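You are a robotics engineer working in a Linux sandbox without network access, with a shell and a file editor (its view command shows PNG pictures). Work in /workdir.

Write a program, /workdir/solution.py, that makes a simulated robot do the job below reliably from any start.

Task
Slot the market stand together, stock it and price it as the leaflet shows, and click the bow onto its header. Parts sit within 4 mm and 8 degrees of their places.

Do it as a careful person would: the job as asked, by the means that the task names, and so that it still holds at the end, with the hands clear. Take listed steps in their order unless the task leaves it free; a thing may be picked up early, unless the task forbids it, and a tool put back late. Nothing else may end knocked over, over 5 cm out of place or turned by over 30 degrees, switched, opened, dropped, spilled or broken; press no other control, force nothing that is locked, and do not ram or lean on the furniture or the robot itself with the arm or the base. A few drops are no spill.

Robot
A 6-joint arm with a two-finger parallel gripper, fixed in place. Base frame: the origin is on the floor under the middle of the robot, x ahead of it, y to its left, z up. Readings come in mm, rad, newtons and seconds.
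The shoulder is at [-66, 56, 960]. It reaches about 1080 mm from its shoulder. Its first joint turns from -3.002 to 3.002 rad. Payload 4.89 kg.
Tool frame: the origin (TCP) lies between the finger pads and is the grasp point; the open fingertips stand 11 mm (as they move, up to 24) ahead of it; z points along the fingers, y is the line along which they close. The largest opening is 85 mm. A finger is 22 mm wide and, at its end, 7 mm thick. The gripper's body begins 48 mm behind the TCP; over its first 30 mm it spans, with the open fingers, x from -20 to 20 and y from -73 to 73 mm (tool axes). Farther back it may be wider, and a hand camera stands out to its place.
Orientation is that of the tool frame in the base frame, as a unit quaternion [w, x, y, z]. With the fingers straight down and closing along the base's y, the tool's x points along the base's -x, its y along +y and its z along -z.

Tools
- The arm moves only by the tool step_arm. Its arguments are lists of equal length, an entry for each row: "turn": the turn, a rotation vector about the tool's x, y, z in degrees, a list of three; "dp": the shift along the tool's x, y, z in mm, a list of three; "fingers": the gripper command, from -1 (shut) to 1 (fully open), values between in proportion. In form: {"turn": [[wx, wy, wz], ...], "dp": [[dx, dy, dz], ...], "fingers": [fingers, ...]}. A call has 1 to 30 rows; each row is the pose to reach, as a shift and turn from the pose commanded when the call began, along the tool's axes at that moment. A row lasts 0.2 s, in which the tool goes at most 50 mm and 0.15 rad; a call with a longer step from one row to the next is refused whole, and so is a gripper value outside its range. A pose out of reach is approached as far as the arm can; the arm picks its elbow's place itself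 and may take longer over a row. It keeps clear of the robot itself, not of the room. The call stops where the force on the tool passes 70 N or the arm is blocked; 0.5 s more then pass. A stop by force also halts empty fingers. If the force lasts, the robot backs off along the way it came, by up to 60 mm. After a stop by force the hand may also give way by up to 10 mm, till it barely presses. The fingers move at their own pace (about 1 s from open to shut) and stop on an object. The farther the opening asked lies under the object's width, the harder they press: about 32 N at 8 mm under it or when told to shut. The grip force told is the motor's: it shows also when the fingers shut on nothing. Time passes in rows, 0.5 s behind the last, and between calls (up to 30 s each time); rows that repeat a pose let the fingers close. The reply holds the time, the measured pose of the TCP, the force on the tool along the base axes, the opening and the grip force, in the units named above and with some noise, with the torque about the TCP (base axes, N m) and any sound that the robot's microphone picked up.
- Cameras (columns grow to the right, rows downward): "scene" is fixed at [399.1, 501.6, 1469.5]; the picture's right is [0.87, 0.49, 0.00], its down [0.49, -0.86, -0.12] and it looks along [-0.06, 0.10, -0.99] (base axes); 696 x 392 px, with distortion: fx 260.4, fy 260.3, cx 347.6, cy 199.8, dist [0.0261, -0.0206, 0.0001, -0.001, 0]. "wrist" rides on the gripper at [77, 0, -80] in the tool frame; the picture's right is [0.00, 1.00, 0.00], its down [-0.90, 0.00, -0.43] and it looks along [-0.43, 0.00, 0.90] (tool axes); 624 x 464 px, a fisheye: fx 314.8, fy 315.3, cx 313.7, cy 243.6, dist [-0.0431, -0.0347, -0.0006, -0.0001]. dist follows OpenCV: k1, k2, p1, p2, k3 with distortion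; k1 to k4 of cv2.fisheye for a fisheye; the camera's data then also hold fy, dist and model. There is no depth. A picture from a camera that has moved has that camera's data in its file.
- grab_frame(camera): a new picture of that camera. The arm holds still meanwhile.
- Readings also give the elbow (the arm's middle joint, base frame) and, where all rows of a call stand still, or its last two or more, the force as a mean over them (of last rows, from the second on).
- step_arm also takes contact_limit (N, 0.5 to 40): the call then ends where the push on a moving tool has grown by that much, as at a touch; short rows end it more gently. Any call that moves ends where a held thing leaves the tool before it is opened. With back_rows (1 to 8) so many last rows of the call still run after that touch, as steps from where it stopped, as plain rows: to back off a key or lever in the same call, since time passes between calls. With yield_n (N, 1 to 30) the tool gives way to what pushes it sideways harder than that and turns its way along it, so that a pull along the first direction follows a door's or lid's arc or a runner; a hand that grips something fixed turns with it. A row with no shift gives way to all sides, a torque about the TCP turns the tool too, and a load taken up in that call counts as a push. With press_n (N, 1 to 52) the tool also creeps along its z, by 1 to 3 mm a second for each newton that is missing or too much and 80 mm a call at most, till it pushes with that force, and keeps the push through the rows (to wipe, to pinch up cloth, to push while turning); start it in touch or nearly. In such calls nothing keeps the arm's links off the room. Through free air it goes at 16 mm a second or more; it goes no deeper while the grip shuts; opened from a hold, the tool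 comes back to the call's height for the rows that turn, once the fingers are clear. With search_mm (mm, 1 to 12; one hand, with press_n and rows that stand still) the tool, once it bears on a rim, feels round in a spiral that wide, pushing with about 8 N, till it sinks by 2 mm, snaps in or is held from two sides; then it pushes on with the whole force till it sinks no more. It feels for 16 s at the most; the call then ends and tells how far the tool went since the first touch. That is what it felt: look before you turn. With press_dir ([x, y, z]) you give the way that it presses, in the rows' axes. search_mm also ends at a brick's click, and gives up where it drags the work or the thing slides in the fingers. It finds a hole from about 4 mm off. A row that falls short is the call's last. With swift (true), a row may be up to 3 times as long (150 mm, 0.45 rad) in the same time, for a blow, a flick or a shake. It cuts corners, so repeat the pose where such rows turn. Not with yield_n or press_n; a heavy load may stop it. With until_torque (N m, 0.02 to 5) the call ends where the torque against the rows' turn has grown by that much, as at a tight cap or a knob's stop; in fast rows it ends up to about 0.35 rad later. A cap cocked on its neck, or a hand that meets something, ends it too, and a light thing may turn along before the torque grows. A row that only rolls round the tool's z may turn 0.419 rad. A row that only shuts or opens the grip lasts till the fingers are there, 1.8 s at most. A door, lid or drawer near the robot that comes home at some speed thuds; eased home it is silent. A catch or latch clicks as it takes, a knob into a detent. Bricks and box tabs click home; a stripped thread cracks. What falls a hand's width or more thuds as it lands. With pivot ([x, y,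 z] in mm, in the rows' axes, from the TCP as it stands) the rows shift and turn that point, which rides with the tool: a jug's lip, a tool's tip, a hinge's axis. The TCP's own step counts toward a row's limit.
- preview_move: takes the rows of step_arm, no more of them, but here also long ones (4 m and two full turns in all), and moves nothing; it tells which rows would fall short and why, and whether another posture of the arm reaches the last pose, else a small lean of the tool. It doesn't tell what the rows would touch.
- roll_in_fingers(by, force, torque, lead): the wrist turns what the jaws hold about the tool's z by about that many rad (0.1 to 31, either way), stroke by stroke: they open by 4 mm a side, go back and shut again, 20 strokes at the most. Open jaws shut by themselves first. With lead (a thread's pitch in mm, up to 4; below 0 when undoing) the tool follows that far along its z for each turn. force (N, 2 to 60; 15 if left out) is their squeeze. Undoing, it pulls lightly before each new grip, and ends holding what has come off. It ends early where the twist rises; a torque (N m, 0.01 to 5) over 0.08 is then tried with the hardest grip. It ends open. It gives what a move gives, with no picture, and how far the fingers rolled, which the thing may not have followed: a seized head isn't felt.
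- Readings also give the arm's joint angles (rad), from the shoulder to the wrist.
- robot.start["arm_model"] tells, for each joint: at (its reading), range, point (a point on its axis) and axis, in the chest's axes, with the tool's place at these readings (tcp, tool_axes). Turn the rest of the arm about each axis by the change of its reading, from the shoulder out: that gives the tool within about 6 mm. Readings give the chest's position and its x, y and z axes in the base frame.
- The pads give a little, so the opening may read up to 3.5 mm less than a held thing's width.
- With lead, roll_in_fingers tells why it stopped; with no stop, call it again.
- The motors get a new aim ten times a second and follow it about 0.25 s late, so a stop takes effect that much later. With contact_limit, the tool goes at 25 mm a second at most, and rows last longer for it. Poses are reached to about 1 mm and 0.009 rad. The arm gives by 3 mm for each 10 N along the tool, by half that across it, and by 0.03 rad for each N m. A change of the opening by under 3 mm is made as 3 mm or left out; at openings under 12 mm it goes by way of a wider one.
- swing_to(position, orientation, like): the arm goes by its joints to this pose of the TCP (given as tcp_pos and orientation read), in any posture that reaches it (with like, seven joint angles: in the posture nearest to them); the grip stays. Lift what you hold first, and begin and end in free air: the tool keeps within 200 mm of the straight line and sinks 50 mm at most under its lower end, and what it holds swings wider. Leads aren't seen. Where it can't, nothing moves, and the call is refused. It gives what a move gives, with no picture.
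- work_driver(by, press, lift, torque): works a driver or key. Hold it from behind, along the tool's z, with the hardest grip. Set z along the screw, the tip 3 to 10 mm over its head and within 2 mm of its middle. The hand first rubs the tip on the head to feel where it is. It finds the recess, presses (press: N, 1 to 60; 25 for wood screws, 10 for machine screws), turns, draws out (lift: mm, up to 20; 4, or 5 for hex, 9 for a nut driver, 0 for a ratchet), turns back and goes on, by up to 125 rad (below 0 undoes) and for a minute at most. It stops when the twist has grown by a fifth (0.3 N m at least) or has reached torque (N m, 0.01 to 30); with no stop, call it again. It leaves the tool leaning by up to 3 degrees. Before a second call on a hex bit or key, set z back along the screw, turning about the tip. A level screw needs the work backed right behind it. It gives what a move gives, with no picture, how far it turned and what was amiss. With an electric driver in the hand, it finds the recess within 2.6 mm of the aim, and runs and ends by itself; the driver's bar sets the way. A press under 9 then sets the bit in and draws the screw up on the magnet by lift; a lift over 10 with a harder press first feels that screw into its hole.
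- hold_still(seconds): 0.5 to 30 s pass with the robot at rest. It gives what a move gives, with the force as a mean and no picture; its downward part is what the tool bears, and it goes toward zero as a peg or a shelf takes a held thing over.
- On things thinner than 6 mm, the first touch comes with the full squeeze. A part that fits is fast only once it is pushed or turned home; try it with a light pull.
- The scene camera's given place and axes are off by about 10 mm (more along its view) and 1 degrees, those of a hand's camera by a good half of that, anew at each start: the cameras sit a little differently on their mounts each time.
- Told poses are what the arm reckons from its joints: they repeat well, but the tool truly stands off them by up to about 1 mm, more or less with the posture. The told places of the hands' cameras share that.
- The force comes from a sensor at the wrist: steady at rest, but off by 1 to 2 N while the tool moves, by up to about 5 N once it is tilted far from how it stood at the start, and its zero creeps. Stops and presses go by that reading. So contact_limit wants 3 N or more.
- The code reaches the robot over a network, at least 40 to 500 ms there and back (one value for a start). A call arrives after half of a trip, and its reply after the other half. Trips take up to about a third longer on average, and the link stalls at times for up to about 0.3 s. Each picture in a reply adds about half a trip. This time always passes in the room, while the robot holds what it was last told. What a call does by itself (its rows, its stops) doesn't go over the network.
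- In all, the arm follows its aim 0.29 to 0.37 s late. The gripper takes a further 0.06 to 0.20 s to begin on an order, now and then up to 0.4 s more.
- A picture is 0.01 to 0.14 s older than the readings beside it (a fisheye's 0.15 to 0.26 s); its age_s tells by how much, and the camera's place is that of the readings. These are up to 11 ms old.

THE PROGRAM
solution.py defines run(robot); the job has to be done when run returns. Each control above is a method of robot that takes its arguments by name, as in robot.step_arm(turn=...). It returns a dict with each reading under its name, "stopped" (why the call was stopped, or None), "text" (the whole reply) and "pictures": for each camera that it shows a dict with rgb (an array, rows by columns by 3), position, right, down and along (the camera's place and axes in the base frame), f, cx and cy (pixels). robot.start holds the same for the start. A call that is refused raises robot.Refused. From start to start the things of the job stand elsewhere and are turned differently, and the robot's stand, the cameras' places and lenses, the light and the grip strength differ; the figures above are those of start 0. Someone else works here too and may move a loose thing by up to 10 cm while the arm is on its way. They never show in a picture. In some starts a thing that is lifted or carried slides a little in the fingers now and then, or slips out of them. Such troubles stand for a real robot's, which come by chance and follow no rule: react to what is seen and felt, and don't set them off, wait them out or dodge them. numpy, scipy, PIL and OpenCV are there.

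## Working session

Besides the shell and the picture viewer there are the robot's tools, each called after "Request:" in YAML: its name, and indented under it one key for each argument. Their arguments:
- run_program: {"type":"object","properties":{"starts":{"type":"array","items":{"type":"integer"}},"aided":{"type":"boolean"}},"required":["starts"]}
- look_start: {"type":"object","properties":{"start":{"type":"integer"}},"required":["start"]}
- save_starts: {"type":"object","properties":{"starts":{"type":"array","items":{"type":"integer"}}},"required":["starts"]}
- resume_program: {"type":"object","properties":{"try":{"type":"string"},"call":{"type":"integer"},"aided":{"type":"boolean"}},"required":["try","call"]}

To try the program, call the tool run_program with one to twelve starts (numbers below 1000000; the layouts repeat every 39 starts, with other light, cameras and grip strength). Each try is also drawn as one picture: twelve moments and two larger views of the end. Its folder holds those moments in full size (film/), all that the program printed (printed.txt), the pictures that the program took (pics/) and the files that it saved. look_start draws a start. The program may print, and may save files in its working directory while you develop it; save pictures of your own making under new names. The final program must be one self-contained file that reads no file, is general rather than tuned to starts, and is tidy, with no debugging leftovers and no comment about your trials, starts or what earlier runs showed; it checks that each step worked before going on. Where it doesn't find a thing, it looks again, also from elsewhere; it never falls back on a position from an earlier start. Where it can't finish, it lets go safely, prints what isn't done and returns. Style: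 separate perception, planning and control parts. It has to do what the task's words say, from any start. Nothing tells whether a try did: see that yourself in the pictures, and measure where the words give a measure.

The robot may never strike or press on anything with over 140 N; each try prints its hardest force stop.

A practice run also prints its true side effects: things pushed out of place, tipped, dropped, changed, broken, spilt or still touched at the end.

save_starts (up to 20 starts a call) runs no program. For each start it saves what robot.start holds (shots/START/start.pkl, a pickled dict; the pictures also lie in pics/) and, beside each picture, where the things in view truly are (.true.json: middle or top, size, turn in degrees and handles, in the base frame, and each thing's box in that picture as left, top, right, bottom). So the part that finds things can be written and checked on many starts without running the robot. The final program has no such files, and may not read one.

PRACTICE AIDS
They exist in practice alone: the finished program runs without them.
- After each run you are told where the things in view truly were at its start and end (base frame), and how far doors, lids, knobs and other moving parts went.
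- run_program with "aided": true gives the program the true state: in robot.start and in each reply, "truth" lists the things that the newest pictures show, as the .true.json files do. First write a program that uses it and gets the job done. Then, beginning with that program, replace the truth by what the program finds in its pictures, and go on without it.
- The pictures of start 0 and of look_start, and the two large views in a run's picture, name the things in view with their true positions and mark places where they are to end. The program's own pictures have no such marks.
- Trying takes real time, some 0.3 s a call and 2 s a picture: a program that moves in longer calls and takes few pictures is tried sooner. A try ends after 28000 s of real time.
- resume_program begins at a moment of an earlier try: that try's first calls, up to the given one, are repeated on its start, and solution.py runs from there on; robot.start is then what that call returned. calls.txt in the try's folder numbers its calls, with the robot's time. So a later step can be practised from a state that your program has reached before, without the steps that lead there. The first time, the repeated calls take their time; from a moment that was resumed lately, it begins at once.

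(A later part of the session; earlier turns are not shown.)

```bash
cd /workdir; cat src/p3.py
```

```text
# ======================================================================================
# Perception
# ======================================================================================


COLOURS = {"yellow": (0.42, 1.3, 0.17, 0.7), "orange": (0.66, 1.5, -0.17, 0.13),    # ranges of warmth and tint
           "pink": (0.1, 1.0, -1.1, -0.16), "purple": (-0.5, 0.22, -0.8, -0.22),
           "blue": (-1.1, -0.1, -0.18, 0.09), "green": (-0.2, 0.44, 0.18, 0.9), "teal": (-0.7, 0.02, 0.1, 0.4)}


def likeness(rgb, colour):
    """How well white-balanced pixels match a colour, from 0 to 1.

    Shade and light bounced off the wood change a pixel's warmth but hardly its green or magenta tint.
    """
    level = np.abs(rgb).mean(-1)
    warmth, tint = rgb @ (0.883, -0.035, -0.848) / (level + 25), rgb @ (-0.469, 1.0, -0.531) / (level + 6)
    cold, warm, magenta, green = COLOURS[colour]
    inside = np.minimum(np.minimum(warmth - cold, warm - warmth), np.minimum(tint - magenta, green - tint))
    return np.clip(inside / 0.12 + 0.5, 0, 1)


class Thing:
    """Something with a shape, and where it was last seen (None if nowhere); it is astray once it has left there."""

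    def __init__(self, name, shape, colour=None, pose=None):
        self.name, self.shape, self.colour, self.pose, self.astray = name, shape, colour, pose, False

    @property
    def middle(self):
        return apply(self.pose, self.shape.middle)

    @property
    def play(self):
        return np.array(PLAY[self.shape] if lean_of(self.pose) < 15 else LYING_PLAY, float)

    @property
    def pivot(self):
        """An upright frame at the thing's middle."""
        return shift(self.middle) @ turn(Z, yaw_of(self.pose))


def tip_depth(opening):
    """How far the fingertips stand ahead of the TCP."""
    return math.sqrt(57.1 ** 2 - (opening / 2 - 5.2) ** 2) - 32.7


def finger_boxes(opening):
    """The two fingers in the tool frame: pad, rib, and the chains of boxes that stand for their links."""
    tip, half = tip_depth(opening), opening / 2
    one = [box(-11, 11, half, half + 7.5, tip - 38, tip), box(-7, 7, half, half + 14, tip - 40, tip - 6)]
    for wide, start, end in ((19.5, (half + 7.5, tip - 44.5), (12.7, -77)),
                             (14, (half + 7.5, tip - 44.5), (half + 25.5, tip - 51)),
                             (14, (half + 25.5, tip - 51), (56 + 0.25 * min(half, 28), -64 - 0.55 * half))):
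        one += [box(-wide, wide, y - 6.5, y + 6.5, z - 6.5, z + 8.5)
                for y, z in np.linspace(start, end, 2 + int(math.dist(start, end) / 10))]
    return np.array([[b[0], min(side * b[1], side * b[4]), b[2], b[3], max(side * b[1], side * b[4]), b[5], 0]
                     for b in one for side in (1, -1)])


class Camera:
    """What has been learnt about the wrist camera: its mounting error and its colour cast."""

    def __init__(self):
        self.mount, self.white = np.eye(4), np.ones(3, np.float32)


class Picture:
    def __init__(self, data, camera, hand, opening):
        self.camera, self.hand = camera, hand
        self.fingers = np.vstack([finger_boxes(opening), box(-20, 20, -40, 40, -90, -48)]) + box(-2, 2, -2, 2, -2, 2)
        u, _, v = np.linalg.svd(np.column_stack([data["right"], data["down"], data["along"]]))
        self.told = pose_of(u @ v, data["position"])
        self.focal, self.centre = np.array([data["f"], data["fy"]]), np.array([data["cx"], data["cy"]])
        self.lens = np.r_[data["dist"][3::-1], 1]
        self.image = cv2.GaussianBlur(data["rgb"].astype(np.float32), (0, 0), 0.6)

    @property
    def pose(self):
        return self.told @ self.camera.mount

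    def pixels(self, local):
        """Where points given in the camera's frame show in the picture."""
        out = np.maximum(np.hypot(local[..., 0], local[..., 1]), 1e-9)
        off_axis = np.minimum(np.arctan2(out, local[..., 2]), 1.3)
        scale = off_axis * np.polyval(self.lens, off_axis ** 2) / out
        return local[..., :2] * scale[..., None] * self.focal + self.centre

    def project(self, points):
        return self.pixels(apply(inv(self.pose), points))

    def rays(self, pixels):
        flat = (np.asarray(pixels, float) - self.centre) / self.focal
        off_axis = bent = np.linalg.norm(flat, axis=-1, keepdims=True)
        for _ in range(12):
            off_axis = np.minimum(bent / np.polyval(self.lens, off_axis ** 2), 1.3)
        return np.concatenate([unit(flat) * np.sin(off_axis), np.cos(off_axis)], -1) @ self.pose[:3, :3].T

    def framed(self, pixels):
        return (((pixels > 4) & (pixels < np.array(self.image.shape[1::-1]) - 5)).all(-1)
                & (np.linalg.norm(pixels - self.centre, axis=-1) < 0.93 * self.focal[0]))

    def colours(self, pixels):
        pixels = np.asarray(pixels, np.float32)
        return cv2.remap(self.image, pixels[..., 0], pixels[..., 1], cv2.INTER_CUBIC, borderMode=cv2.BORDER_REPLICATE)

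    def shows(self, points, things):
        """Which points are in the picture and hidden by neither the hand nor one of the things."""
        seen, eye = self.framed(self.project(points)), self.pose[:3, 3]
        screens = [(t.pose, t.shape.solids) for t in things if t.pose is not None]
        for pose, solids in screens + [(self.hand, self.fingers)]:
            into = inv(pose)
            seen[seen] = ~blocked(apply(into, eye), apply(into, points[seen]), solids)
        return seen


class Edges:
    """The colour edges that a picture has near a thing's outline, and how they tie to its pose."""

    PEAKS = 4

    def __init__(self, picture, thing, things, reach, pivot):
        to_camera = inv(picture.pose) @ thing.pose
        samples = thing.shape.outline(inv(to_camera)[:3, 3])
        samples = samples[picture.shows(apply(thing.pose, samples[:, :3]), things)]
        local = apply(to_camera, samples[:, :3])
        pixels = picture.pixels(local)
        slope = np.stack([(picture.pixels(local + 0.01 * axis) - pixels) / 0.01 for axis in (X, Y, Z)], -1)
        tangent = np.einsum("nij,nj->ni", slope, samples[:, 3:6] @ to_camera[:3, :3].T)
        tangent = unit(tangent)
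        normal = tangent[:, ::-1] * (1, -1)
        by_camera = np.einsum("ni,nij->nj", normal, slope)
        to_pivot = inv(pivot) @ picture.pose
        by_pivot = by_camera @ to_pivot[:3, :3].T
        self.by_pose = np.hstack([by_pivot, np.radians(np.cross(apply(to_pivot, local), by_pivot))])
        self.by_mount = -np.hstack([by_camera, np.radians(np.cross(local, by_camera))])
        self.samples, self.pixels, self.normal = samples, pixels, normal
        self.offsets = self.weights = np.zeros((len(samples), self.PEAKS))
        if len(samples):
            darker = np.sign((by_camera @ to_camera[:3, :3] * samples[:, 6:]).sum(1))
            self.measure(picture, pixels, tangent, normal, darker, thing, reach)

    def measure(self, picture, pixels, tangent, normal, darker, thing, reach):
        steps = np.arange(-2 * int(reach) - 6, 2 * int(reach) + 7) / 2
        scan = pixels[:, None] + steps[:, None] * normal[:, None]
        profile = sum(picture.colours(scan + side * tangent[:, None]) for side in (-1, 0, 1)) / 3
        light = (np.abs(profile) / 255) ** 2.2
        strength = np.linalg.norm(light[:, 2:] - light[:, :-2], axis=2)
        before, at, after = strength[:, 1:-3], strength[:, 2:-2], strength[:, 3:-1]
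        change = (profile[:, 4:-2] - profile[:, 2:-4]) / (profile[:, 3:-3].mean(2, keepdims=True) + 30)
        contrast = (change ** 2).sum(2)
        weight = contrast / (contrast + 0.045 ** 2) * (at > before) * (at >= after)
        weight *= change.sum(2) * darker[:, None] <= 0
        if thing.colour:
            own = likeness(profile / picture.camera.white, thing.colour)
            own[self.samples[:, 2] > thing.shape.cap + 1] = 1
            weight *= 0.3 + 0.7 * np.maximum(own[:, :-6], own[:, 6:])
        place = steps[3:-3] + 0.25 * (after - before) / np.maximum(2 * at - before - after, 1e-9)
        best = np.argsort(-weight / (1 + (steps[3:-3] / reach) ** 2), 1)[:, :self.PEAKS]
        self.offsets = np.clip(np.take_along_axis(place, best, 1), -2 * reach, 2 * reach)
        self.weights = np.take_along_axis(weight, best, 1)


def agree(slopes, offsets, weights, pull, guesses, widths):
    """Robust least squares from several guesses at once: the best step and each sample's support.

    The unknowns are scaled so that their prior has unit spread; pull is where that prior lies.
    """
    steps, slopes = np.asarray(guesses, np.float32), slopes.astype(np.float32)
    offsets, weights = offsets.astype(np.float32), weights.astype(np.float32)
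    squares = (slopes[:, :, None] * slopes[:, None]).reshape(len(slopes), -1)
    size = slopes.shape[1]
    for width in widths:
        misses = offsets - (steps @ slopes.T)[..., None]
        support = weights * np.exp(-0.5 * (misses / width) ** 2)
        pick = support.argmax(2)[..., None]
        miss, support = (np.take_along_axis(a, pick, 2)[..., 0] for a in (misses, support))
        score = support.sum(1) - 0.5 * ((steps - pull) ** 2).sum(1)
        trust = support / max(width, 0.9) ** 2
        stiffness = (trust @ squares).reshape(-1, size, size) + np.eye(size)
        force = (trust * miss) @ slopes + pull - steps
        steps = steps + np.linalg.solve(stiffness, force[..., None])[..., 0].astype(np.float32)
    return steps[score.argmax()].astype(float), support[score.argmax()]


def fit(group, pictures, things, spread, pivot=None):
    """Moves a rigid group of things onto the edges in the pictures; returns the share of its outline found.

    spread holds the expected error of the pose: three shifts and three turns about the pivot.
    The edges of one picture err together, so they count as only a few samples against that.
    """
    pivot = group[0].pivot if pivot is None else pivot
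    spread, pull, support = np.array(spread, float), np.zeros(6), np.zeros(1)
    random, shape = np.random.default_rng(0), group[0].shape
    nearest = min(np.linalg.norm(group[0].middle - picture.pose[:3, 3]) for picture in pictures)
    stray = max(spread[:3].max(), math.radians(spread[3:].max()) * (shape.high - shape.middle).max())
    reach = np.clip(2.5 * stray * pictures[0].focal[0] / nearest, 4, 24)
    for count, scale, far, worth, widths in ((60, 1.2, reach, 50, (3, 2, 1.5, 1, 1)),
                                             (20, 0.6, reach, 40, (2, 1.5, 1, 1)), (0, 0, 3, 12, (1, 0.7, 0.7, 0.7))):
        edges = [Edges(picture, thing, things, far, pivot) for picture in pictures for thing in group]
        slopes, offsets, weights = (np.vstack([getattr(e, key) for e in edges])
                                    for key in ("by_pose", "offsets", "weights"))
        if len(slopes) < 12:
            return 0.0
        guesses = np.vstack([np.zeros(6), scale * random.standard_normal((count, 6)) * (spread > 0)])
        share = min(1, worth * len(pictures) / len(slopes))
        step, support = agree(slopes * spread, offsets, share * weights, pull, guesses, widths)
        for thing in group:
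            thing.pose = pivot @ twist(step * spread) @ inv(pivot) @ thing.pose
        pivot, pull = pivot @ twist(step * spread), pull - step
    return float(support.mean() / share)


def calibrate(camera, pictures, marks, things):
    """Finds the camera's mounting error together with the poses of flat things seen in all pictures."""
    spread = np.r_[[6, 6, 9, 0.7, 0.7, 0.7], np.tile([4, 4, 0, 0, 0, 1], len(marks))]
    random = np.random.default_rng(0)
    for count, reach, widths in ((60, 20, (8, 5, 4, 3, 2, 1.5)), (20, 10, (4, 3, 2, 1.5)), (0, 4, (1.5, 1, 0.7)),
                                 (0, 3, (0.7, 0.7, 0.7))):
        slopes, offsets, weights = [], [], []
        for picture, (k, mark) in itertools.product(pictures, enumerate(marks, 1)):
            edges = Edges(picture, mark, things, reach, mark.pose)
            rows = np.zeros((len(edges.offsets), len(spread)))
            rows[:, :6], rows[:, 6 * k:6 * k + 6] = edges.by_mount, edges.by_pose
            slopes.append(rows * spread)
            offsets.append(edges.offsets)
            weights.append(edges.weights)
        guesses = np.vstack([0 * spread, reach / 20 * random.standard_normal((count, len(spread)))])
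        step, support = agree(np.vstack(slopes), np.vstack(offsets), np.vstack(weights), 0, guesses, widths)
        step = (step * spread).reshape(-1, 6)
        camera.mount = camera.mount @ twist(step[0])
        for mark, own in zip(marks, step[1:]):
            mark.pose = mark.pose @ twist(own)
    return float(support.mean())


def balance_white(camera, pictures, shelves, things):
    """Takes the camera's colour cast from the white shelves, where they are not overexposed."""
    spots = np.vstack([apply(shelf.pose, [(x, y, 14.5) for x in (-101, -52, 0, 52, 101) for y in (-21, 21)])
                       for shelf in shelves])
    seen = np.vstack([picture.colours(picture.project(spots)[None])[0][picture.shows(spots, things)]
                      for picture in pictures])
    white = np.median(seen[seen.max(1) <= max(235, np.percentile(seen.max(1), 10))], 0)
    camera.white = white / white.mean()


def plane_grid(frame, cells, cell):
    """The points of a square grid in the frame's level plane."""
    ticks = (np.arange(cells) - cells // 2) * cell
    return apply(frame, np.stack(np.meshgrid(ticks, ticks, [0]), -1)[:, :, 0])


def in_view(picture, grid, things):
    coarse = grid[2::4, 2::4]
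    seen = picture.shows(coarse.reshape(-1, 3), things).reshape(coarse.shape[:2])
    return cv2.resize(cv2.erode(seen.astype(np.float32), np.ones((2, 2))), grid.shape[1::-1])


def edge_field(image):
    """Each pixel's edge as a complex number: its strength, up to 1, and twice the direction across it."""
    image = np.log(image.clip(0) + 20)
    doubled = ((np.gradient(image, axis=1) + 1j * np.gradient(image, axis=0)) ** 2).sum(2)
    return doubled / (np.abs(doubled) + 0.01)


def find_outline(shape, pictures, frame, yaws, count, things=()):
    """The best places, apart from each other, for a flat shape whose top lies in the frame's plane."""
    cells, cell = 512, 3.0
    grid, field, views = plane_grid(frame, cells, cell), 0, 0.5
    for picture in pictures:
        seen = in_view(picture, grid, things)
        field, views = field + seen * edge_field(picture.colours(picture.project(grid))), views + seen
    spectrum = np.fft.fft2(ndimage.gaussian_filter(field / views, 0.8))
    top = np.median(shape.edges[:, 2])
    edges = shape.edges[(np.abs(shape.edges[:, 5]) < 0.1) & (np.abs(shape.edges[:, 2] - top) < 7)]
    scores = []
    for yaw in yaws:
        spots, tangents = apply(turn(Z, yaw), edges[:, :3]), apply(turn(Z, yaw), edges[:, 3:6])
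        template = np.zeros((cells, cells), complex)
        np.add.at(template, tuple(np.round(spots[:, 1::-1] / cell).astype(int).T), -(tangents @ (1, 1j, 0)) ** 2)
        scores.append(np.fft.ifft2(spectrum * np.fft.fft2(template).conj()).real.astype(np.float32) / len(edges))
< truncated lines 282-287 >
...se), grid)[..., :2]) < 0.85 * (shape.high - shape.low)[:2]).all(2)] = -1
    return found


def coverage(thing, pictures, things):
    """How much of the thing, where it should show, has its colour; None if it shows too little."""
    spots, others = apply(thing.pose, thing.shape.spots[thing.shape.coloured]), [t for t in things if t is not thing]
    seen = np.concatenate([likeness(picture.colours(picture.project(spots)[None])[0] / picture.camera.white,
                                    thing.colour)[picture.shows(spots, others)] for picture in pictures])
    return float(seen.mean()) if len(seen) > len(spots) / 3 else None


def silhouette(picture, pose, hulls):
    cover = np.zeros(picture.image.shape[:2], np.uint8)
    for hull in hulls:
        cv2.fillConvexPoly(cover, cv2.convexHull(picture.project(apply(pose, hull)).round().astype(np.int32)), 1)
    return cover > 0


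def evidence(picture, colour, things):
    """A map of where the picture speaks for (above zero) or against a thing of this colour."""
    votes = likeness(picture.image / picture.camera.white, colour) - 0.3
    screens = [(t.pose, t.shape.hulls, t.colour == colour or t.shape is LEAFLET) for t in things
               if t.pose is not None and t.shape not in (BASE, TRAY)]
    for pose, hulls, alike in screens + [(picture.hand, [surface_points(b, 20) for b in picture.fingers], False)]:
        cover = silhouette(picture, pose, hulls)
        votes[cover] = -0.1 if alike else votes[cover].clip(0)
    votes[~picture.framed(np.indices(votes.shape[::-1]).T)] = 0
    return cv2.GaussianBlur(votes.astype(np.float32), (0, 0), 1)


def rests(shape, step=12):
    """The ways in which a shape may stand or lie on a level surface, with its middle over the origin."""
    tips = (0, 90) if shape.walls else (-90, 90)
    poses = [turn(Z, yaw) @ turn(X, tip) @ shift(-shape.middle)
             for tip in tips for yaw in range(0, 360 if tip else 1, step)]
    return np.array([shift(0, 0, -apply(pose, shape.skin)[:, 2].min()) @ pose for pose in poses])


def colour_guesses(shape, pictures, maps, ground, count):
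    """The poses, apart from each other, in which the shape lies best within the evidence for it."""

    def votes(points):
        pixels = [picture.project(points).round().astype(int) for picture in pictures]
        return sum(image[at[..., 1].clip(0, len(image) - 1), at[..., 0].clip(0, len(image.T) - 1)]
                   for image, at in zip(maps, pixels))

    lift = (shape.high - shape.low).min() / 2
    ground = ground[np.argsort(-votes(ground[:, None] + np.outer((0.5, 1, 1.5), lift * Z)).sum(1))[:400]]
    poses = np.array([shift(spot) for spot in ground]) @ rests(shape)[:, None]
    scores = np.concatenate([votes(apply_all(some, shape.spots[:40])) @ np.where(shape.coloured[:40], 1, -1)
                             for some in poses])
    poses, guesses = np.vstack(poses), []
    for _ in range(count):
        guesses.append(poses[scores.argmax()])
        scores[np.abs(apply_all(poses - guesses[-1], shape.spots[:8])).max((1, 2)) < 22] = -np.inf
    return guesses


def find_coloured(thing, pictures, things, ground, guesses=()):
    """Gives a thing the pose that best explains the pictures; returns the share of its outline found.

    ground holds the points on which it may rest, guesses some poses to try beside those.
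    """
    thing.pose, shape, trials = None, thing.shape, []
    maps = [evidence(picture, thing.colour, things) for picture in pictures]
    for thing.pose in list(guesses) + colour_guesses(shape, pictures, maps, ground, 10 if shape is BOW else 5):
        upright = lean_of(thing.pose) < 1
        if shape is BOW and not upright:
            fit([thing], pictures, things, (4, 4, 3, 5, 5, 6))
        support = fit([thing], pictures, things, thing.play)
        explained = sum(image[silhouette(picture, thing.pose, shape.hulls)].sum()
                        for picture, image in zip(pictures, maps))
        trials.append((support * max(explained, 0) * (1.2 if upright else 1), support, thing.pose))
    _, support, thing.pose = max(trials, key=lambda trial: trial[0])
    return support


class Scene:
    """What is known of the things on the table."""

    def __init__(self):
        self.camera = Camera()
        self.base, self.tray, self.leaflet = Thing("base", BASE), Thing("tray", TRAY), Thing("leaflet", LEAFLET)
        self.places = leaflet_places(self.base)
        self.parts = [Thing(place.name, place.shape, place.colour) for place in self.places]
        self.things = [self.base, self.tray, self.leaflet] + self.parts

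    @property
    def stand(self):
        return [self.base] + [place.part for place in self.places if place.part]

    def loose(self, *shapes):
        """The parts that are not yet in the stand, of these shapes and in their order."""
        return [part for shape in shapes for part in self.parts if part.shape is shape and part not in self.stand]

    def racks(self, shape):
        """The tray's places for this shape that no other part takes up."""
        poses = [self.tray.pose @ rack for rack in RACKS.get(shape, ())]
        return [pose for pose in poses
                if all(part.pose is None or distance(part.pose, pose) > 12 for part in self.parts)]

    def sockets(self, shape):
        """The free places in the stand that a shape fits into, and for the bow its stub."""
        return [place.pose for place in self.places
                if (place.shape is shape or place.shape.walls and shape.walls) and place.part is None
                and all(support.part for support in place.supports)] + (self.racks(BOW) if shape is BOW else [])

    def find_base_and_tray(self, pictures, frame):
        """Sets both, with what the tray's racks may hold and a leaflet close behind; returns whether they show."""
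        yaws = range(-45, 46, 2)
        [(score, base)] = find_outline(BASE, pictures, frame @ shift(0, 0, 18), yaws, 1)
        trays = [found for found in find_outline(TRAY, pictures, frame @ shift(0, 0, 16), yaws, 3)
                 if distance(found[1], base) > 250]
        note('base/tray', score, [t[0] for t in trays])  #DEV
        if score < 0.28 or not trays or trays[0][0] < 0.2:
            return False
        self.base.pose, self.tray.pose = base, at_height(trays[0][1], TABLE)
        self.leaflet.pose = base @ shift(-215, 125, 0)
        for part in self.loose(SIDE, STRIP, HEADER):
            part.pose = None
            part.pose = self.racks(part.shape)[0]
        return True

    def find_leaflet(self, pictures):
        """Places the leaflet, which the arm must keep clear of; unless it shows, it is taken to be close."""
        trials = [(0.4, self.leaflet.pose)]
        for back, yaw in itertools.product((125, 150, 175), (0, -4, 4)):
            self.leaflet.pose = self.base.pose @ turn(Z, yaw) @ shift(-215, back, 0)
            trials.append((fit([self.leaflet], pictures, self.things, (12, 10, 0, 0, 0, 2)), self.leaflet.pose))
        support, self.leaflet.pose = max(trials, key=lambda trial: trial[0])
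        note('leaflet', support, show(self.leaflet.pose, self.base.pose), self.camera.white)  #DEV

    def find_shelves(self, pictures):
        """Looks for the loose shelves that have no pose, at the heights of their rails, the base and the table."""
        yaws = [yaw + flip for yaw in range(-44, 45, 2) for flip in (0, 180)]
        for height in (30, 14):
            lost = [part for part in self.loose(SHELF) if part.pose is None]
            frame = at_height(self.base.pose, TABLE + height)
            for _, pose in find_outline(SHELF, pictures, frame, yaws, 5) if lost else ():
                if lost and all(t.pose is None or distance(t.pose, pose) > 40 for t in self.parts if t.shape is SHELF):
                    lost[0].pose = pose
                    if fit(lost[:1], pictures, self.things, (5, 5, 0, 0, 0, 2)) > 0.45:
                        lost.pop(0)
                    else:
                        lost[0].pose = None

    def confirm(self, thing, pictures, scale=1.0):
        """Refines the pose of a thing at rest; if the pictures don't show it there, it is left as it was."""
        before = thing.pose
        support = fit([thing], pictures, self.things, scale * thing.play)
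        colour = coverage(thing, pictures, self.things) if thing.colour else None
        note('  confirm', thing.name, '%.2f' % support, colour and round(colour, 2), show(thing.pose, before))  #DEV
        if support > 0.25 and (colour is None or colour > (0.18 if support > 0.45 else 0.3)):
            return True
        thing.pose = before
        return False

    def find_in_racks(self, part, pictures):
        """Tries the free racks for a part, first those where most of its colour shows."""
        part.pose, trials = None, []
        for part.pose in self.racks(part.shape):
            trials.append((part.colour and coverage(part, pictures, self.things) or 0, part.pose))
        for _, part.pose in sorted(trials, key=lambda trial: -trial[0]):
            if self.confirm(part, pictures):
                return True
        part.pose = None
        return False

    def search(self, part, pictures, ground):
        """Looks for a part wherever it may be; returns whether it was found."""
        part.pose = None
        if part.shape is SHELF:
            self.find_shelves(pictures)
        elif (part.shape is BOW or not self.find_in_racks(part, pictures)) and part.colour:
            support = find_coloured(part, pictures, self.things, ground, self.sockets(part.shape))
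            colour = coverage(part, pictures, self.things) or 0
            note('  search', part.name, '%.2f %.2f' % (support, colour), show(part.pose, self.tray.pose))  #DEV
            if support < 0.3 or colour < 0.35:
                part.pose = None
            elif part.shape.walls and lean_of(part.pose) < 1:
                part.pose = pose_of(self.tray.pose[:3, :3], part.pose[:3, 3])
        return part.pose is not None

    def fit_in_hand(self, part, picture, opening):
        """Measures how a part has slid and swung between the pads; returns the share of its outline found.

        A pose far from the expected one has to fit clearly better to be believed.
        """
        shape = clip_shape(17.6 * opening / 78) if part.shape is BOW else part.shape
        others, bite = [t for t in self.things if t is not part], picture.hand @ shift(0, 0, tip_depth(opening) - 9)
        swing, trials = 3 if part.shape.small else 0.7, []
        for slide, scale, doubt in ((0, 1, 0), (0, 3, 0.12), (8, 1.7, 0.18), (16, 1.7, 0.18)):
            if not slide or trials[0][0] < 0.42:
                seen = Thing(part.name, shape, part.colour, shift(-slide * Z) @ part.pose)
                spread = (1.5 * scale, 0.4, 2 * scale, 0.4, swing * scale, 0.4)
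                trials.append((fit([seen], [picture], others + [seen], spread, bite), doubt, seen.pose))
        support, _, pose = max(trials, key=lambda trial: trial[0] - trial[1])
        note('  in hand %.2f' % support, show(inv(bite) @ pose @ inv(part.pose) @ bite), *['%.2f' % t[0] for t in trials])  #DEV
        part.pose = pose if support > 0.25 else part.pose
        return support

    def audit(self, pictures, held=None):
        """Marks the goods whose colour is gone from where they stood; returns whether there are any."""
        for part in self.parts:
            if part.shape.walls and part.pose is not None and part is not held:
                colour = coverage(part, pictures, self.things)
                if colour is not None and colour < 0.2:
                    note('SET astray', part.name, colour)  #DEV
                    self.lose(part)
        return any(part.astray for part in self.parts)

    def lose(self, part):
        part.astray = True
        for place in self.places:
            place.part = None if place.part is part else place.part

    @property
    def tray_load(self):
        """The tray and the loose parts on it."""
        return [self.tray] + [part for part in self.loose(*PLAY) if part.pose is not None
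                              and (np.abs(apply(inv(self.tray.pose), part.middle)[:2]) < TRAY.high[:2] + 5).all()]

    def before_tray(self, reach):
        """The loose parts on the table that the tray would sweep along if it were pulled so far."""
        swept = np.array(box(TRAY.low[0] - 5, TRAY.high[0] + 5, TRAY.low[1] - reach, TRAY.low[1], -5, 20))
        return [part for part in self.loose(*PLAY) if part.pose is not None and part not in self.tray_load
                and inside(apply(inv(self.tray.pose) @ part.pose, part.shape.skin), swept[None]).any()]

    def track_tray(self, pictures):
        """Follows the tray, with what it holds, if the pictures clearly show it elsewhere."""
        seen, trials = Thing("tray", TRAY), []
        things = [t for t in self.things if t is not self.tray] + [seen]
        for x, y in ((0, 0), *itertools.product((-30, 0, 30), repeat=2)):
            if not trials or trials[0][0] < 0.4:
                seen.pose = self.tray.pose @ shift(x, y, 0)
                support = fit([seen], pictures, things, (12, 12, 0, 0, 0, 3) if trials else (2, 2, 0, 0, 0, 0.5))
                trials.append((support - 0.15 * bool(trials), seen.pose))
        support, pose = max(trials, key=lambda trial: trial[0])
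        note('  tray', np.array([t[0] for t in trials]) * 100, show(pose, self.tray.pose))  #DEV
        if support > 0.3 and (distance(pose, self.tray.pose) > 4 or angle(pose, self.tray.pose) > 2):
            motion = pose @ inv(self.tray.pose)
            for thing in self.tray_load:
                thing.pose = motion @ thing.pose

    def track_stand(self, pictures, scale=1.0):
        fit(self.stand, pictures, self.things, scale * np.array((1.5, 1.5, 0, 0, 0, 0.4)))

    def misfit(self, part, place, pictures):
        """How far a part is from its place, as a share of what can be put down to its play and to the measurement.

        None if the pictures don't show it near there.
        """
        small = part.shape.small
        support = fit([part], pictures, self.things, (2, 2, 2, 3, 3, 3) if small else (2, 2, 3, 2, 2, 1))
        colour = coverage(part, pictures, self.things) if part.colour else None
        note('  misfit', part.name, '%.2f' % support, colour and round(colour, 2), show(part.pose, place.pose))  #DEV
        if support < 0.25 or (colour is not None and colour < (0.18 if support > 0.45 else 0.3)):
            return None
        off = inv(place.pose) @ part.pose
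        turned = lean_of(off) if part.shape.walls else min(angle(off, turn(Z, yaw)) for yaw in (0, 180))
        shifted = np.linalg.norm(apply(off, part.shape.middle) - part.shape.middle)
        risen = (apply(off, part.shape.skin) - part.shape.skin)[:, 2].max()
        return max(shifted / 5, turned / 10) if small else max(shifted / 3.4, turned / 7, risen / 4)
```

```bash
cd /workdir; sed -n 278,290p src/p3.py; cat src/p4.py src/p5.py
```

```text
        spots, tangents = apply(turn(Z, yaw), edges[:, :3]), apply(turn(Z, yaw), edges[:, 3:6])
        template = np.zeros((cells, cells), complex)
        np.add.at(template, tuple(np.round(spots[:, 1::-1] / cell).astype(int).T), -(tangents @ (1, 1j, 0)) ** 2)
        scores.append(np.fft.ifft2(spectrum * np.fft.fft2(template).conj()).real.astype(np.float32) / len(edges))
    scores, turns, found = np.max(scores, 0), np.argmax(scores, 0), []
    for _ in range(count):
        best = np.unravel_index(scores.argmax(), scores.shape)
        pose = pose_of(frame[:3, :3], grid[best] - top * Z) @ turn(Z, yaws[turns[best]])
        found.append((scores[best], pose))
        scores[(np.abs(apply(inv(pose), grid)[..., :2]) < 0.85 * (shape.high - shape.low)[:2]).all(2)] = -1
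    return found


# ======================================================================================
# Planning
# ======================================================================================

SHOULDER = np.array([60.0, 0.0, 960.0])     # where the arm's first two axes meet
UPPER_ARM, FOREARM, WRIST_OFFSET, WRIST_LINK, HAND, LINK_RADIUS = 425.0, 392.0, 134.0, 100.0, 242.1, 52
CAMERA_IN_TOOL = pose_of(np.column_stack([Y, unit([-0.903, 0, -0.43]), unit([-0.43, 0, 0.903])]), (77, 0, -80))
HAND_BODY = np.array([box(-20, 20, -38, 38, -80, -48), drum(38, -160, -78), box(-57, 0, -20, 20, -120, -80),
                      box(0, 100, -22, 22, -112, -76)])
FINGERS_DOWN = pose_of(np.column_stack([-Y, -X, -Z]), 0)


def dot(a, b):
    return (a * b).sum(-1, keepdims=True)


def posture(poses):
    """For tool poses: the reach to spare (below zero if there is none), and points along the arm's links."""
    along, wrist = poses[..., :3, 2], poses[..., :3, 3] - HAND * poses[..., :3, 2] - SHOULDER
    bearing = np.arctan2(wrist[..., 1:2], wrist[..., :1]) - np.arcsin(
        np.minimum(WRIST_OFFSET / np.linalg.norm(wrist[..., :2], axis=-1, keepdims=True), 1))
    out = np.cos(bearing) * X + np.sin(bearing) * Y
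    left = np.cross(Z, out)
    link = unit(np.cross(along, left))
    knuckle = wrist - WRIST_LINK * link
    end = knuckle - WRIST_OFFSET * left
    span = np.linalg.norm(end, axis=-1, keepdims=True)
    rise = np.arccos(np.clip((UPPER_ARM ** 2 + span ** 2 - FOREARM ** 2) / (2 * UPPER_ARM * span), -1, 1))
    elbow = UPPER_ARM * (unit(end) * np.cos(rise) + np.cross(unit(end), left) * np.sin(rise))
    roll = np.arctan2(dot(np.cross(-link, poses[..., :3, 0]), along), dot(-link, poses[..., :3, 0]))
    spare = np.minimum(UPPER_ARM + FOREARM - span, 2 * (165 - np.degrees(np.abs(roll))))
    spare = np.min([spare, span - 300, dot(elbow, out) + 130, 400 * (0.9 - np.abs(dot(along, left)))], 0)
    joints = [wrist + 80 * along, wrist - 20 * along, wrist, knuckle - 30 * link, end - 20 * left, elbow]
    points = [a + share * (b - a) for a, b in zip(joints, joints[1:]) for share in (0, 0.17, 0.33, 0.5, 0.67, 0.83)]
    return spare[..., 0], np.stack(points, -2) + SHOULDER


@functools.lru_cache(None)
def hand_points(opening, width, spacing=14):
    """Points on the hand at this opening, with the fingertips as far out as they come on this width."""
    fingers = finger_boxes(opening)
    fingers[:2, 5] = tip_depth(width)
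    return np.vstack([surface_points(solid, 6) for solid in fingers[:4]] + [surface_points(solid, spacing) for solid in fingers[4:]]
                     + [surface_points(solid, 14) for solid in HAND_BODY])


class Terrain:
    """How high things stand over the table, on a grid of millimetres round the stand's base.

    Nothing is known of the table beyond the kit, so the ground is taken to rise there.
    """

    def __init__(self, base, tray, things):
        self.into = shift(900, 500, 0) @ inv(at_height(base.pose, 0))
        heights = np.full((1100, 1800), TABLE, np.float32)
        _, self.front, _ = apply(self.into @ base.pose, base.shape.low)
        right, back, _ = apply(self.into @ tray.pose, tray.shape.skin).max(0).astype(int)
        heights[:, right + 105:] = heights[back + 60:] = TABLE + 140
        heights[:, right + 175:] = heights[back + 160:] = TABLE + 330
        hulls = [apply(self.into @ t.pose, hull) for t in things if t.pose is not None for hull in t.shape.hulls]
        kit = np.full_like(heights, TABLE)
        for hull in sorted(hulls, key=lambda points: points[:, 2].max()):
            cv2.fillConvexPoly(kit, cv2.convexHull((16 * hull[:, :2]).astype(np.int32)), hull[:, 2].max(), shift=4)
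        self.grown = {0: np.maximum(heights, kit)}

    def height(self, points, margin=0):
        if margin not in self.grown:
            self.grown[margin] = cv2.dilate(self.grown[0], np.ones((2 * margin + 1,) * 2))
        cells = (points @ self.into[:2, :3].T + self.into[:2, 3] + 0.5).astype(int)
        return self.grown[margin][cells[..., 1].clip(0, 1099), cells[..., 0].clip(0, 1799)]

    def ground(self, centre, reach):
        """Points round a centre on which things may rest."""
        points = plane_grid(shift(centre), int(reach / 2), 4.0).reshape(-1, 3)
        points[:, 2] = self.height(points)
        return points[(points[:, 2] < TABLE + 135) & (self.inward(points) > -70)]

    def inward(self, points):
        """How far points are behind the front of the base, which is near the table's edge."""
        return points @ self.into[1, :3] + self.into[1, 3] - self.front

    def lift(self, poses, points, margin):
        """How far each pose must rise for its points to pass over everything, margin mm to all sides."""
        points = apply_all(poses, points)
        return (self.height(points, margin) + margin - points[..., 2]).max(-1)

    def arm_lift(self, poses):
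        links = posture(poses)[1]
        return (self.height(links, LINK_RADIUS) + LINK_RADIUS - links[..., 2]).max(-1)

    def fall(self, points):
        """How far a thing would fall from these points; near the table's front edge it may reach the floor."""
        return points[..., 2] - self.height(points) + 300 * np.clip((40 - self.inward(points)) / 80, 0, 1)


def raised(poses, height):
    poses = np.array(poses)
    poses[..., 2, 3] += height
    return poses


def facing(spot):
    """An upright frame at this spot whose y points away from the robot."""
    return shift(spot) @ turn(Z, math.degrees(math.atan2(spot[1], spot[0])) - 90)


def viewpoint(spot, span, heading, slant, terrain=None):
    """A free tool pose from which the wrist camera sees the spot, clear of the fingers, or None.

    The camera keeps as near as it can to this distance and this slant from the robot's side; heading rolls it.
    """
    changes = sorted(itertools.product(range(0, 50, 5), (1, 0.85, 1.2, 0.7, 1.5)),
                     key=lambda change: change[0] + 60 * abs(change[1] - 1))
    for more, scale in changes:
        pose = (facing(spot) @ turn(X, slant + more) @ turn(Z, heading + 180) @ shift(0, 0, scale * span)
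                @ turn(X, 170) @ inv(CAMERA_IN_TOOL))
        if posture(pose)[0] > 15 and (terrain is None or (
                terrain.arm_lift(pose) < -10 and terrain.lift(pose, hand_points(85, 0), 15) < 0)):
            return pose
    return None


def attitude(pose):
    """The tool's swing from pointing down, and its roll from having the camera towards the robot."""
    local = inv(facing(pose[:3, 3])) @ pose
    swing = unit(np.cross(-Z, local[:3, 2])) * (180 - lean_of(local))
    return np.r_[swing[:2], yaw_of(inv(turn(swing, 1) @ FINGERS_DOWN) @ local)]


def attitude_poses(spots, attitudes):
    bearings = np.degrees(np.arctan2(spots[:, 1], spots[:, 0])) - 90
    none = np.zeros((len(spots), 3))
    return (twist(np.c_[spots, np.outer(bearings, Z)]) @ twist(np.c_[none, attitudes * (1, 1, 0)])
            @ FINGERS_DOWN @ twist(np.c_[none, attitudes * Z]))


def route(start, goal, terrain, opening, load=None, sag=0):
    """Tool poses from start to goal, or None.

    A load (points in the tool frame) is kept low over the table, but so high that it may sag by so much.
    """
    points = hand_points(int(opening), int(opening))
    margin, step = (12, 26) if load is None else (5, 12)
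    ends, turns = np.array([start[:3, 3], goal[:3, 3]]), np.array([attitude(start), attitude(goal)])
    outward, floor = unit(ends.mean(0) * (1, 1, 0)), ends[:, 2].min()
    timings = [(0, 1), (0, 0), (1, 1)] if np.abs(turns[1] - turns[0]).max() > 25 else []
    best, least = None, math.inf
    for share, out in itertools.product((0.5, 0, 1), (0, -50, 50, -110, -220)):
        for before, after in [(share, share)] + timings:
            via = ends[0] + share * (ends[1] - ends[0]) + out * outward
            marks = np.c_[[ends[0], via, via, ends[1]], turns[0] + np.outer((0, before, after, 1), turns[1] - turns[0])]
            steps = [np.linspace(a, b, 2 + int(np.linalg.norm((b - a) * (1, 1, 0, 3.3, 3.3, 3.3)) / step))[1:]
                     for a, b in zip(marks, marks[1:]) if np.abs(a - b).max() > 1e-6]
            path = np.vstack([marks[:1]] + steps + [marks[-1:]])
            if step * len(path) > least:
                continue
            poses = raised(attitude_poses(path[:, :3], path[:, 3:]), floor - path[:, 2])
            lift = np.maximum(terrain.lift(poses, points, margin) + 3, 0)
            if load is not None:
                lift = np.maximum(lift, terrain.lift(poses, load, margin) + 3 + sag)
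            lift += np.maximum(1.3 * terrain.arm_lift(raised(poses, lift)), 0)
            lift[[0, -1]] = np.maximum(lift[[0, -1]], ends[:, 2] - floor)
            apart = np.abs(np.subtract.outer(*[np.arange(len(lift))] * 2))
            lift = (lift - (apart - 1).clip(0) * 18).max(1)
            lift = np.minimum(np.maximum.accumulate(lift), np.maximum.accumulate(lift[::-1])[::-1])
            poses = np.concatenate([[start], raised(poses, lift), [goal]])
            cost = step + np.abs(np.diff(poses[:, 2, 3]))
            if load is not None:
                middles = apply_all(poses[1:], load.mean(0, keepdims=True))[:, 0]
                cost *= 1 + terrain.fall(middles).clip(0) / 70
            if cost.sum() < least and posture(poses[1:-1])[0].min() > min(3, posture(poses[[0, -1]])[0].min() - 2):
                best, least = poses[1:], cost.sum()
    return best


Pinch = collections.namedtuple("Pinch", "axis width bites")     # bites: pad spots on the part, each with a cost
Handling = collections.namedtuple("Handling", "pinches leans entry home push give", defaults=[0])
Plan = collections.namedtuple("Plan", "cost grip lean opening width goal")


def round_pinches(heights):
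    return [Pinch(apply(turn(Z, yaw), X), 40, [((0, 0, z), cost) for z, cost in heights]) for yaw in range(0, 180, 10)]


def plate_pinch(width, heights, places):
    return [Pinch(Y, width, [((x, 0, z), cost + off) for z, cost in heights for x, off in places])]


# For each shape: how the fingers can take it; how far it can lean to suit the hand (degrees);
# how deep it goes into its place; below which height it is past all ledges; how hard it is pushed home (N);
# and how far the fingers may squeeze it, if it is soft.
HANDLING = {
    SIDE: Handling([Pinch(X, 6, [((0, -2.7, 73), 0), ((0, -2.7, 79), 1), ((0, -12, 68), 0.5)])],
                   0, 11, 4, 18),
    STRIP: Handling(plate_pinch(6, [(23, 0), (25, 0.5), (27, 1.5), (28, 2.5)], [(x, (x / 25) ** 2) for x in range(-27, 28, 9)]),
                    6, 19, 3.5, 15),
    HEADER: Handling(plate_pinch(6, [(45, 0), (52, 1)], [(x, (x / 45) ** 2) for x in range(-60, 61, 20)]),
                     6, 37, 7, 15),
    SHELF: Handling(plate_pinch(56, [(10, 0), (13, 1.5), (16, 4)], [(x, (x / 35) ** 2) for x in range(-60, 61, 20)]),
                    9, 12, 5, 15),
    CARD: Handling(plate_pinch(2, [(42, 0)], [(0, 0), (-8, 0.5), (8, 0.5)]), 0, 10, 3.5, 6),
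    FIZZER: Handling(round_pinches([(22, 0), (26, 1)]), 0, 10, 5, 6),
    CANDLE: Handling(round_pinches([(33, 0), (25, 0.5), (39, 0.7)]), 0, 10, 5, 6),
    LOTION: Handling(round_pinches([(36, 0), (28, 0.5), (41, 0.7)]), 0, 10, 5, 6),
    TRAY: Handling([Pinch(Y, 12, [((HOLDER_X[1], HOLDER_Y, 20), 0)])], 0, 0, 0, 0),
    BOW: Handling([Pinch(X, 78, [((0, 0, 38), 0), ((0, 0, 29), 2), ((0, 0, 45), 2)])], 0, 12, 6, 20, give=14)}


@functools.lru_cache(None)
def grips(shape):
    """All tool poses in a shape's frame that pinch it with the hand's body clear of it; their widths and costs."""
    found, depths = [], [(9, 0)] + [(4, 3)] * bool(shape.walls or shape is BOW)
    for axis, width, bites in HANDLING[shape].pinches:
        width -= HANDLING[shape].give
        down = -Z if abs(axis[2]) < 0.5 else Y
        for (bite, cost), sign, (depth, shallow) in itertools.product(bites, (1, -1), depths):
            for tilt in range(-180, 180, 15 if shape.walls else 5):
                grip = (shift(bite) @ turn(axis, tilt) @ shift(down * (depth - tip_depth(width)))
                        @ pose_of(np.column_stack([np.cross(sign * axis, down), sign * axis, down]), 0))
                if not inside(apply(inv(grip), shape.skin[::3]), HAND_BODY, 5).any():
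                    found.append((grip, width, cost + shallow))
    return [np.array(column) for column in zip(*found)]


def crowding(terrain, poses, opening, width):
    """A cost for how close the hand comes to other things."""
    points = hand_points(int(round(opening)), width, 5)
    touch = max(terrain.lift(poses, points, 0), terrain.lift(poses, points[points[:, 2] > -10], 1))
    return ((touch > 0) * (12 + touch) + 1.5 * (terrain.lift(poses, points[points[:, 2] < 5], 3) > 0)
            + 0.7 * (terrain.lift(poses, points[points[:, 2] < 5], 6) > 0))


def leaning(lean):
    """How a board stands once the fingers have leant it over in its rack."""
    return shift(0, 0, 12) @ turn(X, lean) @ shift(0, 0, -12)


def release_opening(width):
    return min(max(width + 7, 14), 85)


def plan_move(part, pose, goals, terrain, failed=()):
    """The best way to take a part from a pose and put it at one of the goals (pose, cost), or None.

    Tool poses like those from which taking has failed are avoided.
    """
    handling, (poses, widths, costs) = HANDLING[part.shape], grips(part.shape)
    leans = np.arange(-handling.leans, handling.leans + 1, 3) if lean_of(pose) < 20 else np.zeros(1)
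    picks = np.array([pose @ leaning(lean) for lean in leans])[:, None] @ poses
    puts = np.array([goal for goal, _ in goals])[:, None] @ poses

    def awkward(tools):
        tilt = np.degrees(np.arccos(np.clip(-tools[..., 2, 2], -1, 1)))
        away = dot(tools[..., :3, 0], unit(tools[..., :3, 3] * (1, 1, 0)))[..., 0]
        return ((tilt / 45) ** 2 + ((tilt - 62).clip(0) / 8) ** 2 + 1000 * (tilt > 100)
                + 6 * tools[..., 2, 1] ** 2 + 0.3 * (1 + away) ** 2)

    tried = sum(4 * (np.abs((picks - tool)[..., :3, :] * (50, 50, 50, 1)).max((-1, -2)) < 7) for tool in failed)
    guess = ((awkward(picks) + costs + tried + np.abs(leans)[:, None] / 4)[:, None]
             + awkward(puts) + np.array([cost for _, cost in goals])[:, None])
    best, order = None, np.argsort(guess, axis=None)[:6000]
    for some in np.array_split(order, 1 + len(order) // 150):
        lean, goal, grip = np.unravel_index(some, guess.shape)
        pick, put, cost = picks[lean, grip], puts[goal, grip], guess[lean, goal, grip]
        if cost[0] > (best.cost if best else 60):
            break
        spare = np.min([posture(tools)[0] for tools in (pick, raised(pick, 45), put, raised(put, handling.entry + 10))], 0)
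        cost = cost + np.clip((20 - spare) / 8, 0, None)
        for k in np.flatnonzero((spare > 4) & (terrain.arm_lift(pick) < 0) & (terrain.arm_lift(put) < 0)):
            width = widths[grip[k]]
            if cost[k] > (best.cost if best else 60):
                continue
            cost[k] += crowding(terrain, put[k], release_opening(width + handling.give), width)
            sway = abs(math.sin(math.radians(leans[lean[k]]))) * max(part.shape.high[2] - 12, 10)
            for slack, tight in ((7, 0), (4.5, 0.5), (3, 1.2), (1.5, 3)):
                opening = min(max(width + handling.give + 2 * (slack + sway), 12), 85)
                total = cost[k] + tight + crowding(terrain, pick[k], opening, width)
                if total < (best.cost if best else 60):
                    best = Plan(total, poses[grip[k]], leans[lean[k]], opening, width, goals[goal[k]][0])
    return best


def plan_pulls(board, place, terrain, stand_pulls):
    """How far to pull the stand and the tray towards the table's front, so that the arm can set a board."""
    trials = []
    for stand, tray in sorted(itertools.product(stand_pulls, (0, 25, 50, 80)), key=lambda pair: pair[0] + 2 * pair[1]):
        trouble = (stand + 2 * tray) / 10
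        if not trials or trouble < min(trials)[0]:
            plan = plan_move(board, board.pose @ shift(0, -tray, 0), [(place.pose @ shift(0, -stand, 0), 0)], terrain)
            trials.append((trouble + (plan.cost if plan else 100), stand, tray))
    note('pulls', board.name, [(round(float(c), 1), s, t) for c, s, t in trials])  #DEV
    return min(trials)[1:]


def plan_regrip(part, goals, scene, terrain, failed):
    """A move to a free spot on or beside the tray, from where a part gets to its goals, if it has any; or None."""
    spots = apply(scene.tray.pose, [(x, y, 8 * (x < 150)) for x in (*range(-60, 121, 10), 195) for y in range(-100, 91, 10)])
    room = sum(terrain.height(spots, margin) < spots[:, 2] + 2 for margin in (25, 32, 40, 50, 60))
    stops = []
    for spot in scattered(spots[room == room.max()], 3) if room.max() else ():
        for rest in rests(part.shape, 45):
            pose = shift(spot) @ turn(Z, yaw_of(scene.tray.pose)) @ rest
            onward = plan_move(part, pose, goals or [(pose, 0)], terrain)
            spins = range(0, 360, 30) if part.shape.walls else (0,)
            stops += [(pose @ turn(Z, spin), onward.cost + 3) for spin in spins if onward]
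    return plan_move(part, part.pose, stops, terrain, failed) if stops else None


def goals_in(place):
    """The ways in which a part may sit in its place, each with a cost; labels should face the front."""
    yaws = range(0, 360, 30) if place.shape.walls else (0, 180) if place.shape is BOW else (0,)
    return [(place.pose @ turn(Z, yaw), 4 * (yaw > 0 and place.shape in (CANDLE, LOTION))) for yaw in yaws]


# ======================================================================================
# Control
# ======================================================================================


class Setback(Exception):
    """A step went wrong in a way that another try may mend."""


class Arm:
    """Moves the tool through poses and keeps the latest readings."""

    def __init__(self, robot):
        self.robot, self.snaps, self.leaning = robot, 0, False
        self.read(robot.start)
        self.aim, self.arrivals, self.opening = self.pose, 1, self.width

    def read(self, reply):
        w, x, y, z = reply["orientation"]
        self.pose = pose_of(Rotation.from_quat([x, y, z, w]).as_matrix(), reply["tcp_pos"])
        self.width, self.text = reply["grip_width"], reply["text"]
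        self.snaps += "snap" in self.text
        self.force = np.array(reply.get("mean force", reply["wrist_force"]), float)

    def rows(self, poses, **options):
        """One call of step_arm; returns why it was stopped, if it was."""
        try:
            reply = self.robot.step_arm(turn=[rotation_between(self.aim, pose).tolist() for pose in poses],
                                        dp=[(inv(self.aim) @ pose)[:3, 3].tolist() for pose in poses],
                                        fingers=[float(np.clip(self.opening / 42.5 - 1, -1, 1))] * len(poses), **options)
        except self.robot.Refused as refusal:
            raise Setback(f"a move was refused ({refusal})")
        self.read(reply)
        if reply["stopped"] or "press_n" in options or distance(self.pose, poses[-1]) > 12:
            self.aim, self.arrivals = self.pose, 0
        else:
            self.aim = poses[-1]
        leant, self.leaning = self.leaning, "leant on" in self.text
        return "the arm touched something" if self.leaning and not leant else reply["stopped"]

    def follow(self, poses, stride=45, **options):
        """Goes through the poses in straight lines; returns why it was stopped, if it was."""
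        rows, last = [], self.aim
        for pose in poses:
            count = max(1, math.ceil(distance(last, pose) / stride), math.ceil(angle(last, pose) / 8))
            rows += [blend(last, pose, (k + 1) / count) for k in range(count)]
            last = pose
        for start in range(0, len(rows), 30):
            stopped = self.rows(rows[start:start + 30], **options)
            if stopped:
                return stopped
            if "out of reach" in self.text:
                return "out of reach"
        return None

    def settle(self):
        """Comes to rest in free air, where the readings tell which pose is really commanded."""
        self.rows([self.aim])
        self.arrivals += 1
        self.aim = blend(self.aim, self.pose, max(1 / self.arrivals, 0.15))

    def set_fingers(self, opening):
        self.opening = opening
        self.rows([self.aim])
```

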